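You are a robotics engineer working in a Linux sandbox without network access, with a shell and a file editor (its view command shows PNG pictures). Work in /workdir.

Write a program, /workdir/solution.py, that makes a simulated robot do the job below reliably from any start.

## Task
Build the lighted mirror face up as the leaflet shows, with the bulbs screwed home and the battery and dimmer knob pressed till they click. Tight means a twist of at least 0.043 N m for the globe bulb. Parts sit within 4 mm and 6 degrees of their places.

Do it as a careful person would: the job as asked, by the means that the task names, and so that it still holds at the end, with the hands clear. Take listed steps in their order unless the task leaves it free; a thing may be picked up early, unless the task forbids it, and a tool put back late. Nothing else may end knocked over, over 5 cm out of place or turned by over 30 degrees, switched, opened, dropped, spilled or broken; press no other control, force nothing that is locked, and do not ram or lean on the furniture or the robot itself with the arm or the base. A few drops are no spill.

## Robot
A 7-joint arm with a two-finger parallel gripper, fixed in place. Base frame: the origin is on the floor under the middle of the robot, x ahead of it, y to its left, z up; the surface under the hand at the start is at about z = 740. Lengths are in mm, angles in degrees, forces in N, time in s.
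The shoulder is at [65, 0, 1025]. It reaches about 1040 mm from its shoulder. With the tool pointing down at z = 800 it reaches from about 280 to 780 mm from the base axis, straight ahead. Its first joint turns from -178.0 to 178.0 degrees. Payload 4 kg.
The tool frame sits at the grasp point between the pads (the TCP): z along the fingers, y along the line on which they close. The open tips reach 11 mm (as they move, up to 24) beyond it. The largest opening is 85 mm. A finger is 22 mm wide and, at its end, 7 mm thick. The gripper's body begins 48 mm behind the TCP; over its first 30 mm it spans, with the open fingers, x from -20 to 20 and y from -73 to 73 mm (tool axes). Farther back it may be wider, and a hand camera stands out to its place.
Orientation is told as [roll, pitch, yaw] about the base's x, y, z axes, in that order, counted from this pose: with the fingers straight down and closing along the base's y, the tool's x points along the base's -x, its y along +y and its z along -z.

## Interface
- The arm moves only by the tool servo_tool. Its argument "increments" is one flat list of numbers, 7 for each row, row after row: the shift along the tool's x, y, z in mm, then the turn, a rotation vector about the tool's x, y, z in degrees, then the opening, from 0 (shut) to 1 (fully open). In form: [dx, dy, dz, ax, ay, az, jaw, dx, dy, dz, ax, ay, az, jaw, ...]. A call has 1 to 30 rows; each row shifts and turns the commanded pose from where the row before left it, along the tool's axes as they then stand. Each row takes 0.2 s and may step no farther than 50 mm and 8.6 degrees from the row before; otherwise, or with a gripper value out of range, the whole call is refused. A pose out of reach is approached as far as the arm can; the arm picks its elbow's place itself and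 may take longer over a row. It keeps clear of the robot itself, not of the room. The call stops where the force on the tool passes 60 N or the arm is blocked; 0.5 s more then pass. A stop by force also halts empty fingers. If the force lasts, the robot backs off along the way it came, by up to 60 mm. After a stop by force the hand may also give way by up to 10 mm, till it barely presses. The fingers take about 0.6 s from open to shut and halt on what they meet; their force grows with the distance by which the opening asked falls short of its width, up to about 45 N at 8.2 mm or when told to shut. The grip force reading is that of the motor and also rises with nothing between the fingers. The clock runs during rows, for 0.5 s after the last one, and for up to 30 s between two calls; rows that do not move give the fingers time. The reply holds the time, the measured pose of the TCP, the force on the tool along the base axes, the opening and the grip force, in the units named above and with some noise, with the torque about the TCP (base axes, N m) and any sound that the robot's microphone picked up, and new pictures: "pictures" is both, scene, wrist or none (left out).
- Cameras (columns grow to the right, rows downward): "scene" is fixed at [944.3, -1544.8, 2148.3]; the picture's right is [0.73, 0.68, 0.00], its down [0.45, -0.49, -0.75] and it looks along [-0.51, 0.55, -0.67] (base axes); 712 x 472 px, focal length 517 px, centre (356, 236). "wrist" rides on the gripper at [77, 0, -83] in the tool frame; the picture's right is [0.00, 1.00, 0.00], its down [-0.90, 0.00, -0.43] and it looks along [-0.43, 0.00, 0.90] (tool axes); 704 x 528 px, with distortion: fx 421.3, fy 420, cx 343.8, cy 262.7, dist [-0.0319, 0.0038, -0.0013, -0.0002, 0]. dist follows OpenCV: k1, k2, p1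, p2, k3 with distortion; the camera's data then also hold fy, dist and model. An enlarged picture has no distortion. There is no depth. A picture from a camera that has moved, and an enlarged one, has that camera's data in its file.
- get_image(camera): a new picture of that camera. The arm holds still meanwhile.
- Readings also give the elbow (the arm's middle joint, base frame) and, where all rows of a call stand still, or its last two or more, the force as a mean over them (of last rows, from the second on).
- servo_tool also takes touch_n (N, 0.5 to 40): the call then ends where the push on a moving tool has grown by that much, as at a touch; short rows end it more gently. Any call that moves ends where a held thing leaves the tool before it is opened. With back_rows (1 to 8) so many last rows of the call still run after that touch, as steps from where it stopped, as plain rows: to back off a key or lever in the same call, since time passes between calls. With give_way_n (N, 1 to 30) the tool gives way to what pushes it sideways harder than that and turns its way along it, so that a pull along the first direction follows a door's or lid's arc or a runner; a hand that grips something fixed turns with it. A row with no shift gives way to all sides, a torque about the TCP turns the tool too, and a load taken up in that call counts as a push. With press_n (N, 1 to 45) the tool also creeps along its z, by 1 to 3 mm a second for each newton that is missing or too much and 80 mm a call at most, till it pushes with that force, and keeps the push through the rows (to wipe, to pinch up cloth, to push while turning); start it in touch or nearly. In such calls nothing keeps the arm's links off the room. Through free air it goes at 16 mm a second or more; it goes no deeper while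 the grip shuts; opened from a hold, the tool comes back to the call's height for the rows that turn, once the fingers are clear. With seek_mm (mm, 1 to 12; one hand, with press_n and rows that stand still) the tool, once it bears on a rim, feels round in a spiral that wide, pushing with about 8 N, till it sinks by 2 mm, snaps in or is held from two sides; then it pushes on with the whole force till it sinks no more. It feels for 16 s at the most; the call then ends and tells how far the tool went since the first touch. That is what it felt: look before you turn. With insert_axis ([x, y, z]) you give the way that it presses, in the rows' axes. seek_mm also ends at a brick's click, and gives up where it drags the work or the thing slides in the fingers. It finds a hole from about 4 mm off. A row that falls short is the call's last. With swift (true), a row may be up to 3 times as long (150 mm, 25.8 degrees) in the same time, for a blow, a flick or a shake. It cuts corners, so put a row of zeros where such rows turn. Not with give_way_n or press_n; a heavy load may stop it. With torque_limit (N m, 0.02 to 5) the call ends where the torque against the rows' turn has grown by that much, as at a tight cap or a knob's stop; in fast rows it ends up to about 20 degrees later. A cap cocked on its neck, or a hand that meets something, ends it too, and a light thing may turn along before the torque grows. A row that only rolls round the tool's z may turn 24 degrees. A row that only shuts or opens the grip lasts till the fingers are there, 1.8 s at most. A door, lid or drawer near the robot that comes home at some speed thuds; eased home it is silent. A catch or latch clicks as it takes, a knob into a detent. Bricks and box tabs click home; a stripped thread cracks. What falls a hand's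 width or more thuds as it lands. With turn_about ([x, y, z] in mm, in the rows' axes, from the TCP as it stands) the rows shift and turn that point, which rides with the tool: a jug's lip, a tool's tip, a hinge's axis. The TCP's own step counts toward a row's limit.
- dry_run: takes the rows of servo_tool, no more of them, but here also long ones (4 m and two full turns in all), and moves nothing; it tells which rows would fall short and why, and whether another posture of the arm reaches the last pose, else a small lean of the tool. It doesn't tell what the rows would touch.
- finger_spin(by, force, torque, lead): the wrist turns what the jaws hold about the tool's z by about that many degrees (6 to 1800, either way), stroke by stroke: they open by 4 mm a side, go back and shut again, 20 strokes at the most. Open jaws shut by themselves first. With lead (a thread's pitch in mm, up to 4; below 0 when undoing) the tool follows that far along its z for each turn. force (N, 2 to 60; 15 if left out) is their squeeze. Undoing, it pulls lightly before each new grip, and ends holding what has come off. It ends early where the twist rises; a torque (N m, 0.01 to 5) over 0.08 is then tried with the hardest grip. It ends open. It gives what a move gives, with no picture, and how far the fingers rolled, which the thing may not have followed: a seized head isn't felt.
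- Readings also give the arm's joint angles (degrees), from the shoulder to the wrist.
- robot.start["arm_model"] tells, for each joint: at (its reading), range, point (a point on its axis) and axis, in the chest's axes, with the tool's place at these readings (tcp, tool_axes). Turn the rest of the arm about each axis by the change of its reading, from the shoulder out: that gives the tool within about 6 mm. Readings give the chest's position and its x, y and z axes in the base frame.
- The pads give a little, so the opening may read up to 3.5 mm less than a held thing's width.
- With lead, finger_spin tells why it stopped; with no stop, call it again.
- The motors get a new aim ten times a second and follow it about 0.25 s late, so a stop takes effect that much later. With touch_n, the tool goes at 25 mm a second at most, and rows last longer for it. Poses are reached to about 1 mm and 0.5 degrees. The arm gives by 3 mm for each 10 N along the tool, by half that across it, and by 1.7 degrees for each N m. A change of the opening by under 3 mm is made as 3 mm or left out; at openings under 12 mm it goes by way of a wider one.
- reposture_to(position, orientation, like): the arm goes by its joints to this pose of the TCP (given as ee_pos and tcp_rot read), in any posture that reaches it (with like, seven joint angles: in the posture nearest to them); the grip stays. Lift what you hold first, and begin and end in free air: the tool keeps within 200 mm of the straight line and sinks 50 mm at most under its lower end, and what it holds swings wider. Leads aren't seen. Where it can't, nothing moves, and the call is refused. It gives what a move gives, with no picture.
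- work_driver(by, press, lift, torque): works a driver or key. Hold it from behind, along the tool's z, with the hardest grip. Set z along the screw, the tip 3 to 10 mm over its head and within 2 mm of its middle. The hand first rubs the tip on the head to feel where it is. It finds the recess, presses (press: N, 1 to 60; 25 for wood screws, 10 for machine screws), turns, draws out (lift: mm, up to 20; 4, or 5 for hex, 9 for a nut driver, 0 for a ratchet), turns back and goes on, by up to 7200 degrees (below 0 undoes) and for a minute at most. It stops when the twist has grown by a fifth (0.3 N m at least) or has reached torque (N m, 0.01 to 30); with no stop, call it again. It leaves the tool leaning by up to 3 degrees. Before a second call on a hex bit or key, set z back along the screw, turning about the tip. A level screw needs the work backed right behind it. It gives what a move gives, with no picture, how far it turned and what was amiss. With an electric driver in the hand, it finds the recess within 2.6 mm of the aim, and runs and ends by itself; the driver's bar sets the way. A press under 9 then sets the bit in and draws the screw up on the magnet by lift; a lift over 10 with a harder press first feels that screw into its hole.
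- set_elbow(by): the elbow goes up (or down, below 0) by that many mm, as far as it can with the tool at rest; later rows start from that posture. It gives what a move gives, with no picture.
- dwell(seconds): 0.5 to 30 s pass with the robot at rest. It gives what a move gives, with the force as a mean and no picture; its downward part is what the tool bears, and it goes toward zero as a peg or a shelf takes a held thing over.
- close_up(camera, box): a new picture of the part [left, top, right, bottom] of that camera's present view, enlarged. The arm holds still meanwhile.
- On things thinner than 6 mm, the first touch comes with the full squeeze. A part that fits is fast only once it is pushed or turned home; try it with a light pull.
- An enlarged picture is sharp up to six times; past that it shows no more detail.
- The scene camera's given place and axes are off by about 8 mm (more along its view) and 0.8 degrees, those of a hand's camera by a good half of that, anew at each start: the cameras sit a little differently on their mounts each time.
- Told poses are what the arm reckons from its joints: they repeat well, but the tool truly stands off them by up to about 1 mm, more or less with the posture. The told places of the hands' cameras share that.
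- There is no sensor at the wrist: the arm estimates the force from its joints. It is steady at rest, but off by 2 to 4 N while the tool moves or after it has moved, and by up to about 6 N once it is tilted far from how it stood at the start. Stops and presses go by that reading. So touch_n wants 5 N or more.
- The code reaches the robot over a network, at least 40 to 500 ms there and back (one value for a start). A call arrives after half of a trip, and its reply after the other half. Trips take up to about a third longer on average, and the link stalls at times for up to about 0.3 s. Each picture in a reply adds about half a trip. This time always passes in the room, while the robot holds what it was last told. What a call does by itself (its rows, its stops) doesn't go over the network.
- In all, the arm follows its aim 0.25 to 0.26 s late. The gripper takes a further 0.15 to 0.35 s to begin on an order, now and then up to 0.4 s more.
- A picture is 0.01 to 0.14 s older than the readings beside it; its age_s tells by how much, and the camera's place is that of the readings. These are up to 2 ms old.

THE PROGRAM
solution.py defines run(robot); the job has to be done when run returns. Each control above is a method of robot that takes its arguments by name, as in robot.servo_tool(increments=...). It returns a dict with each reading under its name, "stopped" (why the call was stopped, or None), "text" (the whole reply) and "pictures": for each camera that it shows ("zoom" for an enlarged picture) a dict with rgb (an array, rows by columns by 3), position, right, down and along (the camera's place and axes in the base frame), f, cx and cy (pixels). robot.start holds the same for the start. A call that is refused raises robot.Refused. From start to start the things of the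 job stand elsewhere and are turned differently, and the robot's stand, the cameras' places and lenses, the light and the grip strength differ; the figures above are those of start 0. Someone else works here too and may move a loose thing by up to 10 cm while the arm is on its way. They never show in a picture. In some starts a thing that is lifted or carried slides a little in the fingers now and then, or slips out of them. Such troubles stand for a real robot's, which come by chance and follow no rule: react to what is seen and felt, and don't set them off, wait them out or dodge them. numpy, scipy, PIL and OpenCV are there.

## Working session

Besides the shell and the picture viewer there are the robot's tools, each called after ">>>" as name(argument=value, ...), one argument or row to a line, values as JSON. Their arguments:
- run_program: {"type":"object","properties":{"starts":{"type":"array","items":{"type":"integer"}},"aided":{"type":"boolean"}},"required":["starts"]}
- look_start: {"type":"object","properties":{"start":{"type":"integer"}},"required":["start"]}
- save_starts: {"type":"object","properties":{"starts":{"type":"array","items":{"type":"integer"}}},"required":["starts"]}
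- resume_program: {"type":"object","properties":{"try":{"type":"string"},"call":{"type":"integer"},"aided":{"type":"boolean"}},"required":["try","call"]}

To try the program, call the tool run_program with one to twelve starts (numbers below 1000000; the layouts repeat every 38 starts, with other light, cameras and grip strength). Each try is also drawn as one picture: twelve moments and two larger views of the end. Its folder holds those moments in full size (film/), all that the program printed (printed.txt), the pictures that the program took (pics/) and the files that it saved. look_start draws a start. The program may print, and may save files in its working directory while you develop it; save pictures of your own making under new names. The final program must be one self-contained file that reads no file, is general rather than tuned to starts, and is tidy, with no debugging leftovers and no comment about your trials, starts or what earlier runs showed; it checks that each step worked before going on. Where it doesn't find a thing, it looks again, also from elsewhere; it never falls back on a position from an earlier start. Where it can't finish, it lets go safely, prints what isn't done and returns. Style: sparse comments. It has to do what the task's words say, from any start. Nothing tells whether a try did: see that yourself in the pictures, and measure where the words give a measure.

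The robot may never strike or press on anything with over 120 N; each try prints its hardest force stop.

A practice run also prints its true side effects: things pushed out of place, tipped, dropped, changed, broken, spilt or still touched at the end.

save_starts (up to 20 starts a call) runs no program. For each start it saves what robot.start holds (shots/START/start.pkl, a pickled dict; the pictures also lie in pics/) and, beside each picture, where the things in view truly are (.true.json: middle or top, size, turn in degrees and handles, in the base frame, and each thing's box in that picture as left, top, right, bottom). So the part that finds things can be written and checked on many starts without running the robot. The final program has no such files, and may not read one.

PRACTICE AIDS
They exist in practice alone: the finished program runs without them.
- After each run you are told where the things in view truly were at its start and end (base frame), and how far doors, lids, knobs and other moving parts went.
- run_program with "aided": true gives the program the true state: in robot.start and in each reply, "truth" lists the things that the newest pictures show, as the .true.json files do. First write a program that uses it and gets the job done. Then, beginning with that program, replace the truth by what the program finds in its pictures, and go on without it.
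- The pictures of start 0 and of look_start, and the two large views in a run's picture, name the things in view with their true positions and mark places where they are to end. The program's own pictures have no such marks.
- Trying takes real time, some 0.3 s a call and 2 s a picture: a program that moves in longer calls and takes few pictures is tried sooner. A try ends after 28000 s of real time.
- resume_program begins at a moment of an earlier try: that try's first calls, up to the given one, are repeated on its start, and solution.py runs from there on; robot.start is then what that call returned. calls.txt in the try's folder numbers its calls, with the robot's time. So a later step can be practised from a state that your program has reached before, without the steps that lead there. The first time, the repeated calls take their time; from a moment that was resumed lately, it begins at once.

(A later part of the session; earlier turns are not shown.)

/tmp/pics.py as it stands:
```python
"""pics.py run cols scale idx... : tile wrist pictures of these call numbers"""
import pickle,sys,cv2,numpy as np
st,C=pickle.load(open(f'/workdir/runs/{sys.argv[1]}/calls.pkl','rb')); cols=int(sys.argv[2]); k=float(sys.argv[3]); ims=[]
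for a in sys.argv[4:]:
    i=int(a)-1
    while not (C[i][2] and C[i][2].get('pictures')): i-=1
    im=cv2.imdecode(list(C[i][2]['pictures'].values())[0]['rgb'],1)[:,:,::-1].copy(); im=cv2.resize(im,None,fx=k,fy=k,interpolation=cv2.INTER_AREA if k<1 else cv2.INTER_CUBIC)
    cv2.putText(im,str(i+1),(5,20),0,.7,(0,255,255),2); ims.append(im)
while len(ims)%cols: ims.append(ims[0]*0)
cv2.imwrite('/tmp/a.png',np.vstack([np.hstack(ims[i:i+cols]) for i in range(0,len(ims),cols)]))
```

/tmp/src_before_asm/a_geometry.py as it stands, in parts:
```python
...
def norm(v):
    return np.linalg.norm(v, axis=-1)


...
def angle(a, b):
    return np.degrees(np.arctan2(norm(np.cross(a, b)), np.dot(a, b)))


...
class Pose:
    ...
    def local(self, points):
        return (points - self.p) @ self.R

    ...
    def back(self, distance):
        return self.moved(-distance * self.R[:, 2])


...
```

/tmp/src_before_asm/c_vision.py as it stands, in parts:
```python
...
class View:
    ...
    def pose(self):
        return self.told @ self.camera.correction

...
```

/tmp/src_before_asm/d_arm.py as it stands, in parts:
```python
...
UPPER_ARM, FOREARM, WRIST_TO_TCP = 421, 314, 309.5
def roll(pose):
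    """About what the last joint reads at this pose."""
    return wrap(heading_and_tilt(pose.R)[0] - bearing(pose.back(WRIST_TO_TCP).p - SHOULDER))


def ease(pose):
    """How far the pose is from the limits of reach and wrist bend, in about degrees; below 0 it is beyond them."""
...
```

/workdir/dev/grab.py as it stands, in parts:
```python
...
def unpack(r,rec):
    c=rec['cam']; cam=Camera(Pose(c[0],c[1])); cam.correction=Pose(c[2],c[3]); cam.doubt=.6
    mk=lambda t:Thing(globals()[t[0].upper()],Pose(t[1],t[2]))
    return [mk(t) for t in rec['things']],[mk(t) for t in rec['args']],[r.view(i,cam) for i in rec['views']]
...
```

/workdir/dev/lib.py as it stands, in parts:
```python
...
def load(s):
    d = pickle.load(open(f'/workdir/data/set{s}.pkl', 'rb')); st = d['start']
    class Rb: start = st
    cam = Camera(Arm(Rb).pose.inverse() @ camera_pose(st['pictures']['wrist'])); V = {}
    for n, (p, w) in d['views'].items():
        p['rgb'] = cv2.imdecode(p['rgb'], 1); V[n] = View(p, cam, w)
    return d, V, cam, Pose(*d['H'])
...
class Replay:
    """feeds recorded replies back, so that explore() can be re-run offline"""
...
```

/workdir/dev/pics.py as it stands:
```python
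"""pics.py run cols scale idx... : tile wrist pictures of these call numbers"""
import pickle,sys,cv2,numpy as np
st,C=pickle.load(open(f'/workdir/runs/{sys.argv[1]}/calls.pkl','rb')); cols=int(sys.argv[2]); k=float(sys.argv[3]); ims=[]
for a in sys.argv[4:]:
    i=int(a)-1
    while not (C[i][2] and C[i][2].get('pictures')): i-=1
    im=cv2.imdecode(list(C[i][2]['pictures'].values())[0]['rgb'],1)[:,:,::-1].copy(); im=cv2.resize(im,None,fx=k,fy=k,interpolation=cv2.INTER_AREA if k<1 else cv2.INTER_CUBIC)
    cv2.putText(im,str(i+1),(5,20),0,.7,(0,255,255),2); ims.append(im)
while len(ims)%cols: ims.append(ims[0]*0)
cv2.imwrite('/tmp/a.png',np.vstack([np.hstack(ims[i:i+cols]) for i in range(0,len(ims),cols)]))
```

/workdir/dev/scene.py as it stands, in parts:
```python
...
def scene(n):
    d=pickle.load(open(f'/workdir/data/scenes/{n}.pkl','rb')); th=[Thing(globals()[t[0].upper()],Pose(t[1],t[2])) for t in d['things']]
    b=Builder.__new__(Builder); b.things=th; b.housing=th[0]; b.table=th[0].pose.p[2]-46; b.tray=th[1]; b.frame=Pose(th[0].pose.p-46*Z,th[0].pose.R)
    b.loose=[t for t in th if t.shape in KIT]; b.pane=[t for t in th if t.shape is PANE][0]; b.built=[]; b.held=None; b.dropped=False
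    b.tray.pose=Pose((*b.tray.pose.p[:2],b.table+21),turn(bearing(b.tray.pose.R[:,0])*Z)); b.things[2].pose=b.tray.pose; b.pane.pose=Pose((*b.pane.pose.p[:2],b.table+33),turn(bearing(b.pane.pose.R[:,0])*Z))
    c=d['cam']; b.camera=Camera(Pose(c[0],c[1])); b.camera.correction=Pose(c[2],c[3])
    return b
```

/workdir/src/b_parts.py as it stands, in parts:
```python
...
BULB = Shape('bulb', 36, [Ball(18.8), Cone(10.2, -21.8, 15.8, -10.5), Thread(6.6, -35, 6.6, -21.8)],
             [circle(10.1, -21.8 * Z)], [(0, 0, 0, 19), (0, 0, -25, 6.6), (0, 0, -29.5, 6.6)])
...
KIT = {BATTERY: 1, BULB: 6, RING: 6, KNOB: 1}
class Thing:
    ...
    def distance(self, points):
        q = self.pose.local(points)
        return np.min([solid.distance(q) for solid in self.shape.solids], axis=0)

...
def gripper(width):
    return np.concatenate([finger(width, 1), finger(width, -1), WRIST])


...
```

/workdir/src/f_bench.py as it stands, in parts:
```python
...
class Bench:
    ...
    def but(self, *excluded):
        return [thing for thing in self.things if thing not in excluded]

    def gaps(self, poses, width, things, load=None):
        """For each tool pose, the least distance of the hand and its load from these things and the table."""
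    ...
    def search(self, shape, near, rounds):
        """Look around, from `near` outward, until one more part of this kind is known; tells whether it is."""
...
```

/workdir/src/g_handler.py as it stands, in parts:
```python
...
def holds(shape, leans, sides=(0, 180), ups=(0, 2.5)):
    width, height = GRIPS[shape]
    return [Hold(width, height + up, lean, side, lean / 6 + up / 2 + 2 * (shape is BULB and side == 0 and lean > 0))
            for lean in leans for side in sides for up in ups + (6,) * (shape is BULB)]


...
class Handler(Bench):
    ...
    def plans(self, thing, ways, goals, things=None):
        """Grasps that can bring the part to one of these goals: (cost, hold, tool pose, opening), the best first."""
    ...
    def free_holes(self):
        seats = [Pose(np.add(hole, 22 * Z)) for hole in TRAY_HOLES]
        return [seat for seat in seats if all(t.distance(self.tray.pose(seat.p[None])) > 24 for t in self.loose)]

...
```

```bash
cd /workdir; cat > /tmp/t3.py <<'EOF'
__name__='x'; exec(open('/workdir/dev/scene.py').read())
run='036_start95'; r=Replay(run); REC=pickle.load(open(f'/workdir/data/grab_{run}_pick.pkl','rb'))
rec=REC[12]; print(rec['i'])
things,args,views=unpack(r,rec)
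b=scene(19); bulb=min(things,key=lambda t:norm(t.pose.p-args[0].pose.p)); b.things=things; b.loose=[t for t in things if t.shape in KIT and things.index(t) not in rec['built']]
o=r.calls[388][2]; R = Rotation.from_euler('xyz', o['tcp_rot'], degrees=True).as_matrix() @ np.diag([-1, 1, -1]); P=Pose(r.calls[387][2]['ee_pos'],R)
S=gripper(52.7)
for d in (8,12,16,20,24,28):
    T=P.back(-d); pts=T(S[:,:3]); out=[]
    for t in things:
        g=t.distance(pts)-S[:,3]; i=g.argmin()
        if g[i]<8: out.append((t.shape.name,np.round(b.frame.local(t.pose.p)).astype(int).tolist(),round(g[i],1),S[i].round(0).tolist()))
    print(d,out)
print([(t['name'],np.round(b.frame.local(np.array(t['centre']))).tolist()) for t in rec['T']])
holes=[b.tray.pose@h for h in b.free_holes()]
Pl=b.plans(bulb,holds(BULB,(20,32,44),sides=(180,)),holes)
for c,h,tool,jaw in Pl[:12]: print(round(c,1),angle(h.tool.R[:,2],-Z).round(),norm(h.tool.p).round(1),jaw,np.round(tool.R[:,2]@b.frame.R,2),np.round(tool.R[:,1]@b.frame.R,2), b.gaps([tool],jaw,b.but(bulb)))
EOF
python /tmp/t3.py
```

```text
384
8 [('pane', [0, 0, 49], np.float64(7.2), [-10.0, 32.0, 8.0, 2.0])]
12 [('pane', [0, 0, 49], np.float64(6.9), [-10.0, 32.0, 8.0, 2.0])]
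16 [('pane', [0, 0, 49], np.float64(7.0), [-10.0, 32.0, 1.0, 2.0]), ('bulb', [106, -1, 91], np.float64(7.6), [0.0, 0.0, -112.0, 46.0])]
20 [('pane', [0, 0, 49], np.float64(6.5), [-6.0, 33.0, -3.0, 5.0]), ('bulb', [176, -73, 25], np.float64(7.4), [3.0, 28.0, 19.0, 2.0]), ('bulb', [106, -1, 91], np.float64(5.6), [0.0, 0.0, -112.0, 46.0])]
24 [('board', [256, 34, 21], np.float64(5.5), [-10.0, -32.0, 19.0, 2.0]), ('pane', [0, 0, 49], np.float64(6.1), [-6.0, 35.0, -12.0, 7.0]), ('bulb', [176, -73, 25], np.float64(7.1), [3.0, 28.0, 19.0, 2.0]), ('bulb', [106, -1, 91], np.float64(3.9), [0.0, 0.0, -112.0, 46.0])]
28 [('board', [256, 34, 21], np.float64(1.9), [-10.0, -32.0, 19.0, 2.0]), ('pane', [0, 0, 49], np.float64(4.3), [-6.0, 35.0, -12.0, 7.0]), ('bulb', [176, -73, 25], np.float64(7.1), [3.0, 28.0, 14.0, 2.0]), ('bulb', [106, -1, 91], np.float64(2.3), [0.0, 0.0, -112.0, 46.0])]
[('mirror housing', [-0.0, -1.0, 37.0]), ('mirror pane', [-1.0, -0.0, 47.0]), ('trim ring', [-106.0, -69.0, 56.0]), ('trim ring', [-105.0, -1.0, 56.0]), ('trim ring', [105.0, -1.0, 56.0]), ('trim ring', [-105.0, 69.0, 56.0]), ('trim ring', [105.0, -69.0, 56.0]), ('trim ring', [105.0, 67.0, 56.0]), ('battery pack', [-0.0, 11.0, 36.0]), ('globe bulb', [182.0, -77.0, 22.0]), ('globe bulb', [-105.0, 68.0, 81.0]), ('globe bulb', [105.0, 68.0, 81.0]), ('globe bulb', [320.0, 143.0, 17.0]), ('globe bulb', [-105.0, -0.0, 81.0]), ('globe bulb', [105.0, -0.0, 81.0]), ('project board', [-0.0, -35.0, 15.0])]
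0.2 44.0 15.0 52.6 [ 0.24 -0.37 -0.9 ] [-0.43 -0.87  0.25] [2.6]
1.6 44.0 15.0 45.6 [ 0.24 -0.37 -0.9 ] [-0.43 -0.87  0.25] [2.35]
```

```bash
cd /workdir; cat >> /tmp/t3.py <<'EOF'
T=P.back(-18)
for t in things:
    if norm(t.pose.p-T.p)<220: print(t.shape.name,np.round(b.frame.local(t.pose.p)),np.round(T.local(t.pose.p)))
print('pane edge',[np.round(T.local(b.frame((140,v,49)))) for v in range(-110,20,20)])
print(r.calls[388][2]['text'])
print(r.calls[388][2]['joint angles'],r.calls[388][2]['elbow'])
EOF
python /tmp/t3.py | tail -32; ls runs/036_start95/ runs/036_start95/film
```

```text
20 [('pane', [0, 0, 49], np.float64(6.5), [-6.0, 33.0, -3.0, 5.0]), ('bulb', [176, -73, 25], np.float64(7.4), [3.0, 28.0, 19.0, 2.0]), ('bulb', [106, -1, 91], np.float64(5.6), [0.0, 0.0, -112.0, 46.0])]
24 [('board', [256, 34, 21], np.float64(5.5), [-10.0, -32.0, 19.0, 2.0]), ('pane', [0, 0, 49], np.float64(6.1), [-6.0, 35.0, -12.0, 7.0]), ('bulb', [176, -73, 25], np.float64(7.1), [3.0, 28.0, 19.0, 2.0]), ('bulb', [106, -1, 91], np.float64(3.9), [0.0, 0.0, -112.0, 46.0])]
28 [('board', [256, 34, 21], np.float64(1.9), [-10.0, -32.0, 19.0, 2.0]), ('pane', [0, 0, 49], np.float64(4.3), [-6.0, 35.0, -12.0, 7.0]), ('bulb', [176, -73, 25], np.float64(7.1), [3.0, 28.0, 14.0, 2.0]), ('bulb', [106, -1, 91], np.float64(2.3), [0.0, 0.0, -112.0, 46.0])]
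[('mirror housing', [-0.0, -1.0, 37.0]), ('mirror pane', [-1.0, -0.0, 47.0]), ('trim ring', [-106.0, -69.0, 56.0]), ('trim ring', [-105.0, -1.0, 56.0]), ('trim ring', [105.0, -1.0, 56.0]), ('trim ring', [-105.0, 69.0, 56.0]), ('trim ring', [105.0, -69.0, 56.0]), ('trim ring', [105.0, 67.0, 56.0]), ('battery pack', [-0.0, 11.0, 36.0]), ('globe bulb', [182.0, -77.0, 22.0]), ('globe bulb', [-105.0, 68.0, 81.0]), ('globe bulb', [105.0, 68.0, 81.0]), ('globe bulb', [320.0, 143.0, 17.0]), ('globe bulb', [-105.0, -0.0, 81.0]), ('globe bulb', [105.0, -0.0, 81.0]), ('project board', [-0.0, -35.0, 15.0])]
0.2 44.0 15.0 52.6 [ 0.24 -0.37 -0.9 ] [-0.43 -0.87  0.25] [2.6]
1.6 44.0 15.0 45.6 [ 0.24 -0.37 -0.9 ] [-0.43 -0.87  0.25] [2.35]
housing [ 1. -1. 46.] [-168.   16.  -62.]
tray [256.  34.  21.] [  35. -128.    8.]
board [256.  34.  21.] [  35. -128.    8.]
pane [-0.  0. 49.] [-168.   17.  -65.]
bulb [176. -73.  25.] [ 1.  0. 25.]
battery [ 1.  9. 36.] [-175.    5.  -57.]
ring [105. -69.  56.] [-51.  34. -22.]
ring [106.  67.  56.] [-94. -85. -71.]
bulb [106.  67.  91.] [ -82.  -76. -102.]
ring [106.  -1.  57.] [-72. -25. -47.]
bulb [106.  -1.  91.] [-60. -17. -77.]
pane edge [array([-10.,  54.,   8.]), array([-16.,  36.,   1.]), array([-23.,  19.,  -6.]), array([-29.,   1., -14.]), array([-36., -16., -21.]), array([-42., -34., -28.]), array([-49., -51., -36.])]
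clock: 998.1
ee_pos: [511.7, 275.2, 796.0]
tcp_rot: [15.1, 21.2, 114.8]
wrist_force: [-0.2, -1.3, 1.2]
moment: [0.23, 0.06, -0.14]
grip_width: 52.7
gripper_force: 0.0
joint angles: [51.9, 60.9, 26.7, 63.2, -5.6, 78.4, -100.1]
elbow: [293.0, 287.1, 1227.0]
joints allow a turn about the tool's z of: [100.0, -310.0]
chest position: [-0.1, 0.1, 1024.8]
chest axes: [[1.0, 0.0, 0.0], [0.0, 1.0, 0.0], [0.0, 0.0, 1.0]]
stopped in row 4: the force on the tool changed by as much as was asked; the commanded pose now lies on the row's line, as far along as the tool got
[51.9, 60.9, 26.7, 63.2, -5.6, 78.4, -100.1] [293.0, 287.1, 1227.0]
runs/036_start95/:
calls.pkl
calls.txt
film
film.png
log.txt
pics
printed.txt
solution.py

runs/036_start95/film:
00_0s.png
01_36s.png
02_85s.png
03_120s.png
04_170s.png
05_234s.png
06_292s.png
07_438s.png
08_670s.png
09_935s.png
10_1039s.png
11_1183s.png
```

```bash
cd /workdir; grep -n "" runs/036_start93/log.txt | sed -n '/bulb 6/,$p' | cut -c1-200 | head -60; python - <<'EOF'
import pickle
st,C=pickle.load(open('/workdir/runs/036_start93/calls.pkl','rb'))
for i,(n,k,o,who) in enumerate(C):
    if n=='dry_run' and o and 'every row' not in o['text'] and i>380: print(i+1,who[-4:-1],len(k['increments'])//7,o['text'][:330].replace('\n',' | '))
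    if i>480: break
EOF
```

```text
232:[471] ===== bulb 6 1144.4
233:[474] in seat ring@[105 -66  57] t0/0 err[1.6 0.1 0.9] 0.94 0.94 [1.55 1.23 1.16]
234:[474] shift bulb@[228 148  20] t66/68 err[2.  0.  0.6]
235:[479] inspected bulb@[228 148  19] t67/68 err[ 1.8 -0.4 -0.4]
236:[482] pick bulb@[228 148  19] t67/68 err[ 2.2 -0.7  0. ] 0.79 moved [ 0.38 -0.25  0.42] lean 68.0 jaw 52.6 roll -17.33 ease 59.74
237:[485] gripped 37.3 [-0.1   0.   16.49]
238:[489] in hand bulb@[ 187 -103   98] t67/68 err[ 1.6 -0.8  1.1] [0.66 0.65] change [ 0.29  0.4  -0.64] [ 1.81 -0.65 -0.07]
239:[498] inspected bulb@[ 232 -138   24] t70/68 err[ 1.4 -0.  -1.2]
240:[501] pick bulb@[ 233 -138   25] t67/68 err[ 1.3 -1.4 -0.4] 0.83 moved [ 0.   -1.23  1.18] lean 15.0 jaw 52.6 roll 85.91 ease 18.17
241:[504] gripped 36.7 [0.52 0.   8.84]
242:[508] in hand bulb@[129 -83 189] t3/3 err[ 1.2  0.1 -0.1] [0.82 0.74] change [-0.22  0.57  0.25] [-2.67 -0.45 -0.  ]
243:[508] track housing 0.68 [ 1.57  0.65 -0.  ]
244:[508]    firm 0.74 [-0.95 -0.15 -0.  ] housing@[-1  1 46] t0/0 err[1.3 1.4 8.8] -45.57
245:[510] in hand bulb@[105 -67 131] t0/0 err[ 0.7  0.4 -0.7] [0.78 0.7 ] change [-0.17 -0.07  0.32] [-0.3  -0.25 -0.  ]
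246:[510] track housing 0.59 [ 0.33  0.25 -0.01]
247:[510]    firm 0.64 [-0.59 -0.02 -0.01] housing@[-2  1 46] t0/0 err[1.  1.6 8.8] -45.55
248:[513] lowered [0.88 0.25 1.75] False [-3.3, 3.2, 5.8]
249:[516] in seat bulb@[104 -66  90] t1 0.25 0.25 [ 0.56  0.43 -0.06]
250:[521] track housing 0.49 [ 1.19 -0.91 -0.01]
251:[521]    firm 0.47 [-0.04 -0.24 -0.01] housing@[ 0  1 46] t0/0 err[2.2 0.5 8.8] -45.55
252:[521] in seat bulb@[105 -67  84] t0 0.19 0.19 [-0.04  0.28 -5.74]
253:[521] TROUBLE fit_bulb Trouble('the bulb is not in its place') 
254:[525] in seat ring@[105 -66  57] t0/0 err[1.8 0.2 0.6] 0.91 0.91 [0.21 0.7  1.  ]
255:[528] in seat bulb@[105 -65  98] t0 0.23 0.23 [-0.14  1.57  8.24]
256:[533] track housing 0.56 [-0.1   0.4  -0.01]
257:[533]    firm 0.6 [-0.09 -0.35 -0.01] housing@[ 0  1 46] t0/0 err[2.  0.5 8.8] -45.52
258:[533] in seat bulb@[106 -67  83] t0 0.19 0.19 [ 0.56  0.01 -6.77]
259:[536] found
260:[539] found
261:[542] found
262:[545] found
263:[548] found
264:[551] found bulb@[66 59 71] t66/67 err[3.3 0.2 2.8]
265:[551] shift bulb@[66 59 71] t66/67 err[3.3 0.2 2.8]
266:[556] inspected bulb@[66 58 68] t66/67 err[ 2.3 -0.   0. ]
267:[559] pick bulb@[65 58 67] t66/67 err[ 1.8  0.3 -0.9] 0.66 moved [-0.52  0.21 -0.89] lean 68.0 jaw 52.6 roll 105.72 ease 38.47
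268:[562] gripped 37.3 [ 0.9   0.   10.68]
269:[566] in hand bulb@[ 145 -174  104] t71/69 err[ 0.7 -0.4 -0.6] [0.77 0.69] change [-0.39  0.38  0.25] [-0.58  2.81 -0.  ]
270:[575] inspected bulb@[ 189 -138   25] t66/68 err[ 1.2  0.1 -0.7]
271:[607] TROUBLE fit_bulb Trouble('no way to take the bulb') 
272:[611] in seat ring@[105 -66  57] t0/0 err[1.8 0.2 0.9] 0.91 0.91 [0.29 0.7  1.26]
273:[643] TROUBLE fit_bulb Trouble('no way to take the bulb') 
274:[647] in seat ring@[105 -66  57] t0/0 err[1.5 0.1 0.6] 0.91 0.91 [0.21 0.44 0.98]
275:[679] TROUBLE fit_bulb Trouble('no way to take the bulb') 
276:[683] in seat ring@[105 -66  57] t0/0 err[2.  0.4 0.7] 0.92 0.92 [0.3  1.03 1.13]
277:[715] TROUBLE fit_bulb Trouble('no way to take the bulb') 
278:[719] in seat ring@[105 -66  57] t0/0 err[2.  0.6 0.9] 0.92 0.92 [0.22 1.1  1.27]
279:[751] TROUBLE fit_bulb Trouble('no way to take the bulb') 
280:[755] in seat ring@[106 -66  57] t0/0 err[1.9 0.2 0.9] 0.91 0.91 [0.38 0.8  1.25]
281:[787] TROUBLE fit_bulb Trouble('no way to take the bulb') 
282:[791] in seat ring@[105 -66  57] t0/0 err[1.7 0.2 0.9] 0.91 0.91 [0.32 0.63 1.31]
283:[823] TROUBLE fit_bulb Trouble('no way to take the bulb') 
284:[824] real time 2932.04 cpu 133.39
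```

```bash
cd /workdir; python - <<'EOF'
import pickle
st,C=pickle.load(open('/workdir/runs/036_start93/calls.pkl','rb'))
for i,(n,k,o,who) in enumerate(C):
    if n=='dry_run' and 574<i<608 and i%3==0: print(i+1,len(k['increments'])//7,o and o['text'][:420].replace('\n',' | '))
EOF
cat > /tmp/t4.py <<'EOF'
__name__='x'; exec(open('/workdir/dev/scene.py').read())
run='036_start93'; r=Replay(run); REC=pickle.load(open(f'/workdir/data/grab_{run}_pick.pkl','rb'))
rec=REC[-1]; print(rec['i'])
things,args,views=unpack(r,rec)
b=scene(17); bulb=min(things,key=lambda t:norm(t.pose.p-args[0].pose.p)); b.things=things; b.loose=[t for t in things if t.shape in KIT and things.index(t) not in rec['built']]
print(bulb.pose.p,bulb.pose.R[:,2], b.frame.p)
Pl=b.plans(bulb,holds(BULB,(0,15,28)),[b.housing.pose@Pose((105,-68,52.5))])
print(len(Pl))
for c,h,tool,jaw in Pl[:30]: print(round(c,1),angle(h.tool.R[:,2],-Z).round(),norm(h.tool.p).round(1),jaw,np.round(tool.R[:,2],2),round(roll(tool)),round(ease(tool)),round(ease(tool.back(45))),tool.back(WRIST_TO_TCP).p.round(),tool.back(WRIST_TO_TCP+45).p.round())
EOF
python /tmp/t4.py
```

```text
577 5 would fall short: row 3, 4, 5 (row 3: joint 4, 6, 7 at its end (1 is at the shoulder); short by 6.0 mm and 3.0 degrees; another posture of the arm reaches the last pose)
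580 5 would fall short: row 2, 3, 4, 5 (row 2: joint 4 at its end (1 is at the shoulder); short by 7.0 mm and 5.0 degrees; another posture of the arm reaches the last pose)
583 5 would fall short: row 4, 5 (row 4: joint 4, 7 at its end (1 is at the shoulder); short by 118.0 mm and 10.0 degrees; another posture of the arm reaches the last pose)
586 5 would fall short: row 4, 5 (row 4: joint 4, 7 at its end (1 is at the shoulder); short by 104.0 mm and 13.0 degrees; another posture of the arm reaches the last pose)
589 5 would fall short: row 3, 4, 5 (row 3: joint 4, 6, 7 at its end (1 is at the shoulder); short by 6.0 mm and 3.0 degrees; another posture of the arm reaches the last pose)
592 5 would fall short: row 2, 3, 4, 5 (row 2: joint 4 at its end (1 is at the shoulder); short by 7.0 mm and 5.0 degrees; another posture of the arm reaches the last pose)
595 5 would fall short: row 4, 5 (row 4: joint 4, 7 at its end (1 is at the shoulder); short by 118.0 mm and 10.0 degrees; another posture of the arm reaches the last pose)
598 5 would fall short: row 4, 5 (row 4: joint 4, 7 at its end (1 is at the shoulder); short by 104.0 mm and 13.0 degrees; another posture of the arm reaches the last pose)
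601 5 would fall short: row 3, 4, 5 (row 3: joint 4, 6, 7 at its end (1 is at the shoulder); short by 6.0 mm and 3.0 degrees; another posture of the arm reaches the last pose)
604 5 would fall short: row 2, 3, 4, 5 (row 2: joint 4 at its end (1 is at the shoulder); short by 6.0 mm and 4.0 degrees; another posture of the arm reaches the last pose)
607 5 would fall short: row 4, 5 (row 4: joint 4, 7 at its end (1 is at the shoulder); short by 120.0 mm and 10.0 degrees; another posture of the arm reaches the last pose)
791
[387.99 196.11 764.51] [-0.91  0.13  0.4 ] [352.73 427.22 739.96]
8
-8.3 0.0 11.5 45.6 [ 0.91 -0.13 -0.4 ] -91 9 7 [ 97. 237. 894.] [ 56. 243. 912.]
-8.3 0.0 11.5 45.6 [ 0.91 -0.13 -0.4 ] -91 9 7 [ 97. 237. 894.] [ 56. 243. 912.]
-7.9 0.0 9.0 45.6 [ 0.91 -0.13 -0.4 ] -90 10 7 [ 99. 237. 893.] [ 59. 243. 911.]
-7.9 0.0 9.0 45.6 [ 0.91 -0.13 -0.4 ] -90 10 7 [ 99. 237. 893.] [ 59. 243. 911.]
-7.8 0.0 11.5 52.6 [ 0.91 -0.13 -0.4 ] -91 9 7 [ 97. 237. 894.] [ 56. 243. 912.]
-7.8 0.0 11.5 52.6 [ 0.91 -0.13 -0.4 ] -91 9 7 [ 97. 237. 894.] [ 56. 243. 912.]
-7.4 0.0 9.0 52.6 [ 0.91 -0.13 -0.4 ] -90 10 7 [ 99. 237. 893.] [ 59. 243. 911.]
-7.4 0.0 9.0 52.6 [ 0.91 -0.13 -0.4 ] -90 10 7 [ 99. 237. 893.] [ 59. 243. 911.]
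```

```bash
cd /workdir; python - <<'EOF'
import pickle
st,C=pickle.load(open('/workdir/runs/036_start93/calls.pkl','rb'))
print(st['arm_model'])
EOF
grep -n "" runs/036_start92/log.txt | sed -n '/bulb 5/,$p' | cut -c1-200 | head -90
```

```text
{'at': [-35.77, 25.1, -64.09, 91.07, 22.82, 78.23, 148.96], 'range': [[-175.0, 175.0], [-126.0, 126.0], [-175.0, 175.0], [2.0, 145.0], [-175.0, 175.0], [-117.0, 117.0], [-175.0, 175.0]], 'point': [[60.0, 0.0, -128.4], [56.9, -4.4, 0.0], [125.5, -61.7, 190.5], [195.4, -108.6, 383.5], [367.9, 1.5, 343.7], [456.8, 55.0, 322.3], [456.8, 55.5, 154.9]], 'axis': [[0.0, 0.0, 1.0], [0.5846, 0.8113, 0.0], [-0.3442, 0.248, -0.9056], [-0.4054, 0.8307, 0.3816], [-0.8403, -0.5029, 0.2022], [-0.5132, 0.8583, 0.0019], [-0.0005, -0.0025, 1.0]], 'slides': [False, False, False, False, False, False, False], 'tcp': [456.9, 55.9, 12.8], 'tool_axes': [[-1.0, 0.0028, -0.0005], [0.0028, 1.0, 0.0025], [0.0005, 0.0025, -1.0]]}
298:[548] ===== bulb 5 1098.8
299:[551] in seat ring@[106   0  57] t0/0 err[-0.2 -0.8  0.8] 0.92 0.92 [-1.42  0.04  0.78]
300:[554] in seat bulb@[108   1  89] t0 0.26 0.26 [-0.03  0.82 -1.18]
301:[559] track housing 0.57 [-0.92  0.37 -0.02]
302:[559]    firm 0.59 [ 0.29 -0.21 -0.01] housing@[ 2  0 46] t0/0 err[-0.8 -1.1  8.8] -45.32
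303:[559] in seat bulb@[107  -1  84] t0 0.18 0.18 [-0.25 -0.02 -5.9 ]
304:[559] shift bulb@[356 108  24] t65/64 err[-1.3 -0.1 -0.1]
305:[564] inspected bulb@[357 108  24] t64/64 err[-0.8 -0.6 -0.6]
306:[564] found
307:[567] pick bulb@[357 109  24] t65/64 err[-0.5 -0.2 -0.7] 0.8 moved [ 0.31  0.35 -0.22] lean 68.0 jaw 52.6 roll 102.65 ease 30.36
308:[570] gripped 37.6 [-0.21  0.   16.3 ]
309:[574] in hand bulb@[ 240 -198   97] t65/67 err[-2.  -1.1 -0.4] [0.8  0.75] change [-0.99 -0.5   0.87] [-0.03 -2.62 -0.02]
310:[583] inspected bulb@[ 253 -141   26] t66/68 err[-0.7 -1.   0.4]
311:[583] found
312:[586] pick bulb@[ 251 -142   25] t66/68 err[-2.4 -0.9  0.1] 0.9 moved [-1.69  0.09 -0.32] lean 0.0 jaw 52.6 roll -73.46 ease 38.44
313:[589] gripped 37.2 [0.24 0.   9.1 ]
314:[593] in hand bulb@[ 53 -15 178] t2/3 err[-0.4 -0.3  0.4] [0.77 0.69] change [ 0.94 -0.08  1.62] [ 0.37 -1.41  0.01]
315:[593] track housing 0.58 [-0.21  0.93 -0.01]
316:[593]    firm 0.55 [-0.01 -0.47 -0.01] housing@[ 2  0 46] t0/0 err[-1.  -0.7  8.8] -45.33
317:[595] in hand bulb@[107  -1 131] t0/1 err[ 0.5 -0.6  0.7] [0.79 0.71] change [ 0.09  0.04 -0.07] [0.26 0.22 0.  ]
318:[595] track housing 0.5 [ 0.22  0.39 -0.02]
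319:[595]    firm 0.48 [ 0.14 -0.4  -0.02] housing@[ 2  0 46] t0/0 err[-0.6 -0.7  8.7] -45.36
320:[598] lowered [ 0.57  0.19 -0.2 ] False [-1.3, -0.4, 0.2]
321:[601] in seat bulb@[107   0  99] t0/0 err[ 0.6 -0.5  2.3] 0.97 0.97 [0.43 0.16 9.34]
322:[605] spin None 400.0 [403.8 536.3 846. ] 54.5
323:[606] spin None 400.0 [403.9 536.2 843.7] 54.5
324:[607] spin the twist at the wrist rose to the torque asked for 262.0 [403.9 536.2 842.5] 54.5
325:[608] spin the twist at the wrist rose to the torque asked for 2.0 [403.8 536.1 842.8] 54.5
326:[610] in seat bulb@[106  -1  91] t0/0 err[-0.8 -0.3  1.5] 0.85 0.85 [-0.63 -0.66  0.57]
327:[610] ===== bulb 6 1283.9
328:[613] in seat ring@[106 -69  57] t0/0 err[-1.3 -0.5  0.9] 0.93 0.93 [-0.46 -0.98  0.88]
329:[616] in seat bulb@[107 -69  89] t0 0.24 0.24 [-0.09 -0.29 -0.62]
330:[621] track housing 0.62 [-0.65 -0.31 -0.01]
331:[621]    firm 0.61 [ 0.18 -0.14 -0.01] housing@[ 2 -1 46] t0/0 err[-1.1 -1.1  8.7] -45.37
332:[621] in seat bulb@[108 -69  95] t0 0.13 0.13 [ 0.83 -0.22  5.04]
333:[624] found
334:[627] found
335:[630] found
336:[633] found
337:[636] found
338:[639] found
339:[642] found
340:[645] found
341:[648] found
342:[651] found
343:[654] found
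344:[657] found
345:[660] found
346:[663] found bulb@[244 183  47] t62
347:[666] pick bulb@[244 183  47] t62 0.12 moved [ 0.62 -0.15 -0.39] lean 0.0 jaw 52.6 roll -78.05 ease 30.68
348:[671] found
349:[671] TROUBLE fit_bulb Trouble('the bulb is not where it was') 
350:[675] in seat ring@[106 -69  57] t0/0 err[-1.3 -0.5  0.9] 0.94 0.94 [-0.48 -0.35  0.88]
351:[678] in seat bulb@[107 -68  95] t0 0.23 0.23 [-0.2   0.53  5.26]
352:[683] track housing 0.61 [-0.39  0.1  -0.01]
353:[683]    firm 0.62 [ 0.27 -0.18 -0.01] housing@[ 2 -1 46] t0/0 err[-1.2 -1.2  8.7] -45.37
354:[683] in seat bulb@[107 -70  84] t0 0.18 0.18 [-0.07 -0.37 -6.07]
355:[686] found
356:[689] found
357:[692] found
358:[695] found
359:[698] found
360:[701] found
361:[704] found
362:[707] found
363:[710] found
364:[713] found
365:[716] found
366:[719] found
367:[722] found
368:[725] found
369:[728] found
370:[735] found
371:[738] found
372:[741] found
373:[744] found
374:[747] found
375:[750] found
376:[753] found
377:[756] found
378:[759] found bulb@[232 177  33] t68/68 err[ 6.   0.2 13.4]
379:[759] shift bulb@[232 177  33] t68/68 err[ 6.   0.2 13.4]
380:[764] inspected bulb@[225 185  18] t69/68 err[-0.8 -0.6 -1.5]
381:[764] TROUBLE fit_bulb Trouble('no way to take a bulb') 
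382:[768] in seat ring@[106 -70  57] t0/0 err[-1.3 -0.7  0.7] 0.93 0.93 [-0.3  -0.35  0.71]
383:[768] shift bulb@[225 185  18] t69/68 err[-0.8 -0.6 -1.5]
384:[773] inspected bulb@[225 186  17] t69/68 err[-1.  -0.1 -1.7]
385:[773] TROUBLE fit_bulb Trouble('no way to take a bulb') 
386:[777] in seat ring@[106 -70  57] t0/0 err[-1.3 -0.7  0.9] 0.93 0.93 [-0.36 -0.33  0.87]
387:[777] shift bulb@[225 186  17] t69/68 err[-1.  -0.1 -1.7]
```

```bash
cd /workdir; head -40 runs/036_start92/log.txt | grep -v level | cut -c1-420; grep -n "TROUBLE\|gone\|found bulb" runs/036_start92/log.txt | cut -c1-200 | head -20;  python dev/pics.py 036_start92 2 0.8 759 762 764 666
```

```text
[0] ===== finding the kit 0.0
[3] housing [325.82 613.89 789.28] -44.21
[15] calibrated 0.72 [328.74 611.74 785.97] [ 0.66 -2.23  0.94] [-0.67  0.07  0.89]
[36] tray 0.74 [254.6   35.39  21.75] [-0.12  0.1   0.07]
[36] leaflet 0.72 [  6.96 145.49   1.66] [-0.56  1.2   1.31]
[36] pane 0.82 [-294.71  -25.65   32.45] [-0.15 -0.27  0.06]
[36] found battery@[  30 -153   16] t0/0 err[-1.2 -0.9  1.6] yaw-0.0
[36] found bulb@[356 108  24] t65/64 err[-1.3 -1.1 -0.1] bulb@[378  -1  25] t67/68 err[-0.4 -0.5  0.1] bulb@[183 -60  26] t68/67 err[-1.5 -0.5  0.8] bulb@[255   0  43] t1/0 err[-1.3 -0.3  0.2] bulb@[185  70  43] t0/0 err[-1.1 -0.2 -0.1]
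[36] found ring@[ 377 -152   13] t0/0 err[-1.2 -0.7 -0.1] ring@[ 149 -154   14] t0/0 err[-1.  -0.5  1. ] ring@[ 204 -166   14] t0/0 err[-0.6 -0.8  0.7] ring@[253 -70  14] t0/0 err[-1.3 -0.7  0.6] ring@[321 -69  13] t0/0 err[-1.1 -0.4 -0.5] ring@[187 -95  14] t0/0 err[-1.5 -0.7  0.8]
[36] found knob@[ -47 -180   15] t0/0 err[-0.3 -0.7  0.8]
[39] found
[42] found
[45] found
[48] found
[51] found
[54] found
[57] found
[60] found
[63] found
[66] found
[69] found bulb@[242 183  44] t60/68 err[14.5 -2.7 24. ]
[69] ===== the battery 101.9
[72] pick battery@[  31 -153   14] t1/0 err[-0.6 -0.8  0.2] yaw-0.3 0.86 moved [ 0.57  0.16 -1.5 ] lean 0.0 jaw 60 roll 65.63 ease 72.89
[75] gripped 45.2 [-0.06  0.   18.05]
[79] in hand battery@[ 58  10 119] t0/1 err[ 0.6 -0.9 -1.1] yaw-0.1 [0.89 0.82] change [-0.33 -0.19  0.56] [ 0.05  0.19 -0.1 ]
[79] track housing 0.83 [ 0.73  0.22 -0.  ]
[79]    firm 0.83 [-0. -0. -0.] housing@[ 0  1 46] t0/0 err[-0.5 -0.   9. ] -45.08
[81] in hand battery@[ 1 11 81] t0/0 err[ 0.3 -0.8 -0.8] yaw0.3 [0.92 0.84] change [ 0.27  0.09 -0.32] [-0.5  -0.28  0.37]
9:[36] found bulb@[356 108  24] t65/64 err[-1.3 -1.1 -0.1] bulb@[378  -1  25] t67/68 err[-0.4 -0.5  0.1] bulb@[183 -60  26] t68/67 err[-1.5 -0.5  0.8] bulb@[255   0  43] t1/0 err[-1.3 -0.3  0.2] bulb@
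33:[69] found bulb@[242 183  44] t60/68 err[14.5 -2.7 24. ]
234:[419] TROUBLE fit_bulb Trouble('the bulb is not where it was') 
346:[663] found bulb@[244 183  47] t62
349:[671] TROUBLE fit_bulb Trouble('the bulb is not where it was') 
378:[759] found bulb@[232 177  33] t68/68 err[ 6.   0.2 13.4]
381:[764] TROUBLE fit_bulb Trouble('no way to take a bulb') 
385:[773] TROUBLE fit_bulb Trouble('no way to take a bulb') 
389:[782] TROUBLE fit_bulb Trouble('no way to take a bulb') 
393:[791] TROUBLE fit_bulb Trouble('no way to take a bulb') 
397:[800] TROUBLE fit_bulb Trouble('no way to take a bulb') 
401:[809] TROUBLE fit_bulb Trouble('no way to take a bulb') 
405:[818] TROUBLE fit_bulb Trouble('no way to take a bulb') 
```

View /tmp/a.png

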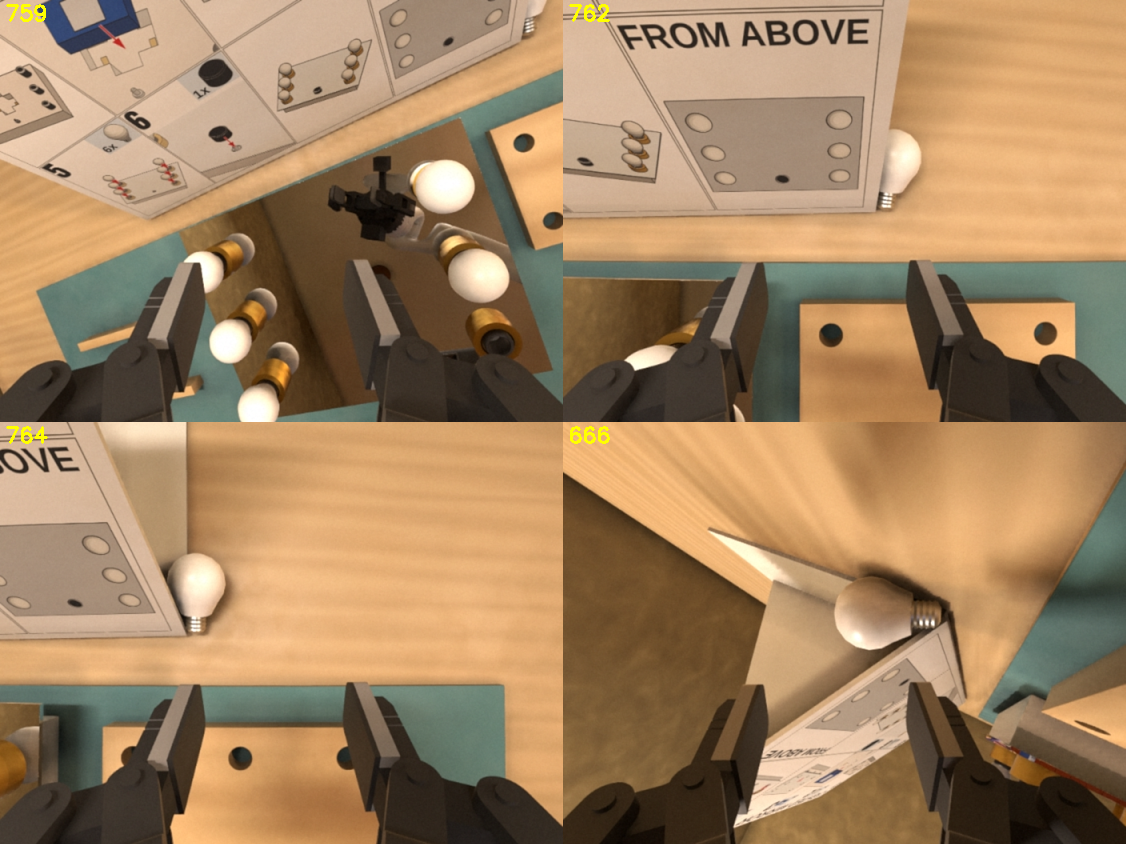

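```bash
cd /workdir; grep -n "" runs/036_start97/log.txt | grep -n "wind\|stroke\|   grip\|HEARD\|pushed\|eased\|in seat knob" | sed -n '1,200p' | cut -c1-140 | tail -75; grep -h "heard" runs/03[456]*/log.txt | sed 's/^\[[0-9]*\] //' | sort | uniq -c
```

```text
224:224:[537]    grip 37.2 16.1 [-0.16 -0.26  0.71]
225:225:[538]    stroke True 70.0 23.36 [-0.4, 0.36, -0.17] [-2.0, 1.2, 2.0]
226:226:[541]    grip 37.2 16.5 [-0.06 -0.46  0.46]
227:227:[542]    stroke True 70.0 93.36 [-0.28, 0.19, -0.03] [-3.7, 0.9, 2.1]
228:228:[545]    grip 37.2 16.6 [ 0.64 -1.26  0.2 ]
229:229:[546]    stroke True 70.0 163.36 [-0.36, 0.28, -0.08] [-3.0, -2.2, 1.4]
230:230:[549]    grip 37.6 16.9 [ 0.44 -0.96  0.65]
231:231:[550]    stroke True 70.0 233.36 [-0.41, 0.19, -0.05] [-3.1, 0.8, 1.3]
232:232:[553]    grip 37.6 16.3 [ 0.84 -1.66  0.49]
233:233:[554]    stroke True 70.0 303.36 [-0.06, 0.61, -0.01] [-1.9, 0.4, 0.7]
234:234:[557]    grip 37.6 16.5 [ 1.14 -1.76 -0.06]
235:235:[558]    stroke True 70.0 373.36 [-0.13, 0.44, -0.11] [-2.5, -0.1, 1.4]
236:236:[561]    grip 37.6 20.6 [ 1.44 -2.46  0.38]
237:237:[562]    stroke True 70.0 443.36 [-0.36, 0.27, -0.14] [-2.8, 1.0, 1.6]
238:238:[565]    grip 37.2 17.1 [ 2.14 -2.36  0.82]
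240:240:[566]    stroke False 29.15 513.36 [-0.27, 0.06, -0.19] [1.2, 0.8, 1.8]
241:241:[569]    grip 37.2 16.7 [ 0.14  0.14 -0.05]
242:242:[570]    stroke True 70.0 542.51 [-0.29, 0.16, -0.25] [0.3, 0.7, 0.1]
243:243:[573]    grip 37.2 20.6 [ 0.84 -0.56  0.1 ]
244:244:[574]    stroke True 70.0 612.51 [-0.24, 0.34, 0.05] [0.1, 0.9, 1.8]
245:245:[577]    grip 37.6 16.4 [ 0.74 -0.66  0.64]
247:247:[578]    stroke False 55.77 682.51 [-0.34, 0.13, 0.03] [-0.6, 0.3, 1.8]
248:248:[581]    grip 37.6 16.6 [ 0.24 -0.16 -0.33]
249:249:[582]    stroke True 70.0 738.28 [-0.23, 0.34, -0.08] [0.9, 0.4, 0.8]
250:250:[585]    grip 37.2 16.0 [ 1.04 -0.66  0.22]
251:251:[586]    stroke True 70.0 808.28 [-0.28, 0.35, -0.07] [0.5, 0.5, 1.1]
252:252:[589]    grip 36.8 16.5 [ 1.04 -0.76  0.26]
253:253:[590]    stroke True 70.0 878.28 [-0.08, 0.41, 0.03] [1.6, 2.7, 0.4]
254:254:[593]    grip 37.2 17.3 [ 0.94 -0.96  0.24]
255:255:[594]    stroke True 70.0 948.28 [0.01, 0.44, -0.09] [0.9, 2.9, 1.3]
256:256:[597]    grip 37.2 16.8 [ 1.04 -1.36 -0.16]
258:258:[598]    stroke False 61.84 1018.28 [-0.09, 0.34, -0.11] [1.2, 2.2, 1.5]
259:259:[601]    grip 37.6 16.8 [ 0.64 -0.56 -0.26]
261:261:[602]    stroke False 11.36 1080.12 [-0.02, 0.02, -0.18] [0.6, -0.4, 1.4]
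275:275:[643] wind 14 35 15
276:276:[646]    grip 37.6 20.3 [-0.1   0.02 -0.73]
277:277:[647]    stroke True 70.0 0 [-0.53, -0.13, 0.1] [-3.1, -0.1, 0.8]
278:278:[650]    grip 37.2 16.7 [-0.2   0.02  0.21]
279:279:[651]    stroke True 70.0 70.0 [-0.02, 0.09, 0.08] [-2.1, -1.6, 1.0]
280:280:[654]    grip 36.8 20.7 [ 0.1  -0.18 -0.04]
281:281:[655]    stroke True 70.0 140.0 [-0.2, 0.16, 0.08] [-1.8, -1.6, 0.0]
282:282:[658]    grip 37.2 20.6 [ 0.5  -0.58 -0.3 ]
284:284:[659]    stroke False 60.12 210.0 [-0.05, 0.22, 0.01] [0.1, -1.0, 0.9]
285:285:[662]    grip 37.2 16.6 [ 0.1   0.02 -0.03]
287:287:[663]    stroke False 48.55 270.12 [0.13, 0.25, 0.06] [0.0, -1.4, 0.3]
288:288:[666]    grip 36.8 16.9 [ 0.6  -0.28 -0.25]
289:289:[667]    stroke True 70.0 318.67 [-0.3, 0.14, -0.03] [1.1, 0.7, 1.2]
290:290:[670]    grip 37.2 16.0 [ 0.5  -0.08  0.69]
291:291:[671]    stroke True 70.0 388.67 [-0.12, 0.27, -0.05] [1.7, -0.2, 2.9]
292:292:[674]    grip 37.2 20.9 [ 0.5  -0.38  0.24]
293:293:[675]    stroke True 70.0 458.67 [0.01, 0.21, 0.0] [0.5, 0.1, 1.5]
294:294:[678]    grip 37.6 17.2 [ 0.6  -0.38 -0.12]
295:295:[679]    stroke True 70.0 528.67 [-0.01, 0.45, 0.13] [1.9, -0.6, 2.5]
296:296:[682]    grip 37.6 16.4 [ 0.8  -0.68 -0.27]
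297:297:[683]    stroke True 70.0 598.67 [-0.02, 0.34, -0.02] [0.7, 0.1, 1.7]
298:298:[686]    grip 37.6 17.1 [ 0.6  -0.48  0.27]
300:300:[687]    stroke False 32.92 668.67 [0.01, 0.44, -0.05] [0.7, 1.1, 1.1]
301:301:[690]    grip 36.8 16.2 [ 0.    0.32 -0.47]
302:302:[691]    stroke True 70.0 701.59 [-0.28, 0.3, 0.01] [2.5, 2.6, 2.0]
303:303:[694]    grip 37.2 16.7 [ 0.3  -0.58 -0.13]
305:305:[695]    stroke False 6.95 771.59 [0.04, 0.01, -0.14] [0.7, 0.6, 1.2]
306:306:[698]    grip 37.6 20.3 [ 0.4  -0.28 -0.17]
308:308:[699]    stroke False 26.87 791.59 [-0.11, 0.37, 0.1] [2.1, -0.2, 0.5]
398:398:[904]    pushed 4.74 [ 0.  -0.1  3.8] [0.4 1.1 7.8] [ 0.07 -0.07  0.01]
399:399:[905]    pushed 4.04 [ 0.25 -0.43  7.1 ] [ 0.1 -0.9 12.7] [ 0.21 -0.21 -0.06]
400:400:[906]    pushed 3.54 [ 0.54 -0.12 10.6 ] [-0.8 -2.7 18.4] [-0.14 -0.14 -0.1 ]
401:401:[907]    pushed 3.24 [ 0.64  0.3  14.3 ] [-0.4 -3.6 23.4] [-0.07 -0.35 -0.08]
402:402:[908]    pushed 0.94 [ 0.58  0.83 16.  ] [-1.1 -2.6 24.1] [ 0.07 -0.35 -0.06]
403:403:[909]    pushed 0.14 [ 0.72  1.44 19.2 ] [-1.6 -4.5 29.1] [ 0.07 -0.35 -0.06]
404:404:[910]    pushed 0.04 [ 0.91  1.98 23.1 ] [-1.5 -4.8 34.6] [ 0.28 -0.42 -0.14]
405:405:[911] HEARD ['heard: snap']
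406:406:[911]    pushed -0.26 [ 1.09  2.46 26.8 ] [-2.  -7.4 40.5] [ 0.49 -0.21 -0.14]
407:407:[912] HEARD ['heard: pop']
408:408:[912]    eased 0.34 [0.6, 2.0, 2.9]
409:409:[916] in seat knob@[ -1 -74  58] t1/0 err[ 0.   0.1 -0.9] 0.79 0.79 [0.26 0.61 1.08]
      1 HEARD ['heard: pop']
     59 HEARD ['heard: snap']
```

```bash
cd /workdir; python - <<'EOF'
import re,glob,numpy as np
for sh in ('ring','knob','battery','bulb'):
  for key in ('pick','in hand'):
    E=[]
    for f in glob.glob('runs/03[456]*/log.txt'):
        for l in open(f):
            m=re.search(r'\] '+key+' '+sh+r'@\[[^\]]*\] t(\d+)/(\d+)',l)
            if m and (sh!='bulb' or int(m[2])<20): E.append((int(m[1]),int(m[2])))
    E=np.array(E); print(sh,key,len(E),'est',np.percentile(E[:,0],(50,75,90,97,100)),'true',np.percentile(E[:,1],(50,75,90,97,100)))
EOF
grep -n "" runs/036_start102/log.txt | sed -n '/ring 1/,$p' | cut -c1-200 | grep -v "level\|firm\|track" | head -24
python - <<'EOF'
import pickle
st,C=pickle.load(open('/workdir/runs/036_start97/calls.pkl','rb'))
print([(i,o['heard']) for i,(n,k,o,w) in enumerate(C) if o and 'heard' in o])
EOF
```

```text
ring pick 202 est [ 1.  1.  6. 12. 20.] true [ 0.    0.    0.   11.97 20.  ]
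ring in hand 393 est [1.   1.   1.   2.24 7.  ] true [1. 1. 1. 2. 7.]
knob pick 27 est [ 0.    1.   15.4  17.44 19.  ] true [ 0.    0.   15.   17.22 18.  ]
knob in hand 54 est [1.  1.  1.7 2.  7. ] true [1.  1.  1.7 2.  8. ]
battery pick 32 est [1.   2.75 8.9  9.   9.  ] true [ 0.    2.    8.    9.07 10.  ]
battery in hand 64 est [0. 0. 1. 1. 1.] true [0. 1. 1. 1. 1.]
bulb pick 109 est [0. 1. 1. 1. 2.] true [0. 0. 0. 0. 0.]
bulb in hand 407 est [ 1.    1.    2.    4.82 18.  ] true [ 1.  1.  2.  6. 18.]
59:[118] ===== ring 1 193.2
60:[121] pick ring@[ 221 -205    8] t0/0 err[-0.4 -0.2  0.7] 0.85 moved [-0.14 -0.14  0.71] lean 24.0 jaw 50 roll -35.97 ease 50.07
61:[124] gripped 33.9 [ 0.08  0.   22.04]
62:[128] in hand ring@[-126  -13   96] t2/1 err[-0.2 -0.5  0. ] [0.78 0.7 ] change [0.39 0.5  0.36] [-0.08 -1.46 -0.01]
65:[130] in hand ring@[-106   69  102] t1/1 err[ 0.6 -0.3  0.6] [0.78 0.69] change [ 0.22 -0.02 -0.13] [ 0.11 -0.79  0.01]
68:[133] lowered [-0.16  0.26  1.05] False [2.1, -0.1, 2.3]
69:[136] in seat ring@[-106   68   57] t1/0 err[0.4 0.1 1. ] 0.95 0.95 [-0.75 -0.31  1.03]
70:[136] ===== ring 2 220.2
71:[139] pick ring@[ 323 -176   13] t6/0 err[-0.8  0.5 -0.5] 0.7 moved [-0.35  0.34 -1.01] lean 12.0 jaw 50 roll -82.62 ease 75.49
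72:[142] gripped 34.7 [-0.16  0.   19.37]
73:[146] in hand ring@[ 54  18 113] t6/6 err[ 0.5 -0.1  0.4] [0.71 0.63] change [ 2.09  0.4  -0.41] [ 0.32 -6.35  0.01]
76:[147] REACH ['out of reach, approached as far as the arm can: row 2 (row 2: joint 4 at its end (1 is at the shoulder); short by 7.0 mm and 1.0 degrees)']
77:[147] TROUBLE install Trouble('a pose was out of reach') 
78:[148] REACH ['out of reach, approached as far as the arm can: row 3 (row 3: joint 4 at its end (1 is at the shoulder); short by 11.0 mm and 0.0 degrees)']
79:[151] in hand ring@[ 172 -201   79] t1/0 err[ 0.  -0.3 -0.3] [0.75 0.69] change [-0.08  0.17 -0.08] [ 0.07 -0.67  0.  ]
81:[161] inspected ring@[ 190 -140   13] t0/0 err[-0.  -0.7 -0.3]
82:[164] pick ring@[ 259 -145   14] t0 0.07 moved [0.25 0.45 0.07] lean 12.0 jaw 50 roll -90.02 ease 70.73
85:[169] found ring@[ 318 -109   13] t0/0 err[-0.6 -0.3 -0.1]
86:[169] TROUBLE install Trouble('the ring is not where it was') 
87:[173] pick ring@[ 190 -140   13] t4/0 err[-0.5 -0.4 -0.3] 0.75 moved [-0.52  0.34 -0.06] lean 12.0 jaw 50 roll -97.51 ease 67.97
88:[176] gripped 34.7 [-0.77  0.   19.5 ]
89:[180] in hand ring@[ 55  18 112] t5/4 err[ 0.1 -0.7  0.4] [0.76 0.69] change [ 0.88  0.5  -0.05] [ 0.55 -4.51  0.02]
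92:[182] in hand ring@[106  66 102] t1/1 err[ 0.4 -0.6  0.4] [0.7  0.62] change [ 0.16  0.04 -0.28] [ 0.47 -0.57  0.  ]
95:[183] REACH ['out of reach, approached as far as the arm can: row 1 (row 1: joint 4 at its end (1 is at the shoulder); short by 7.0 mm and 1.0 degrees)']
[(116, 'snap'), (910, 'snap'), (911, 'pop')]
```

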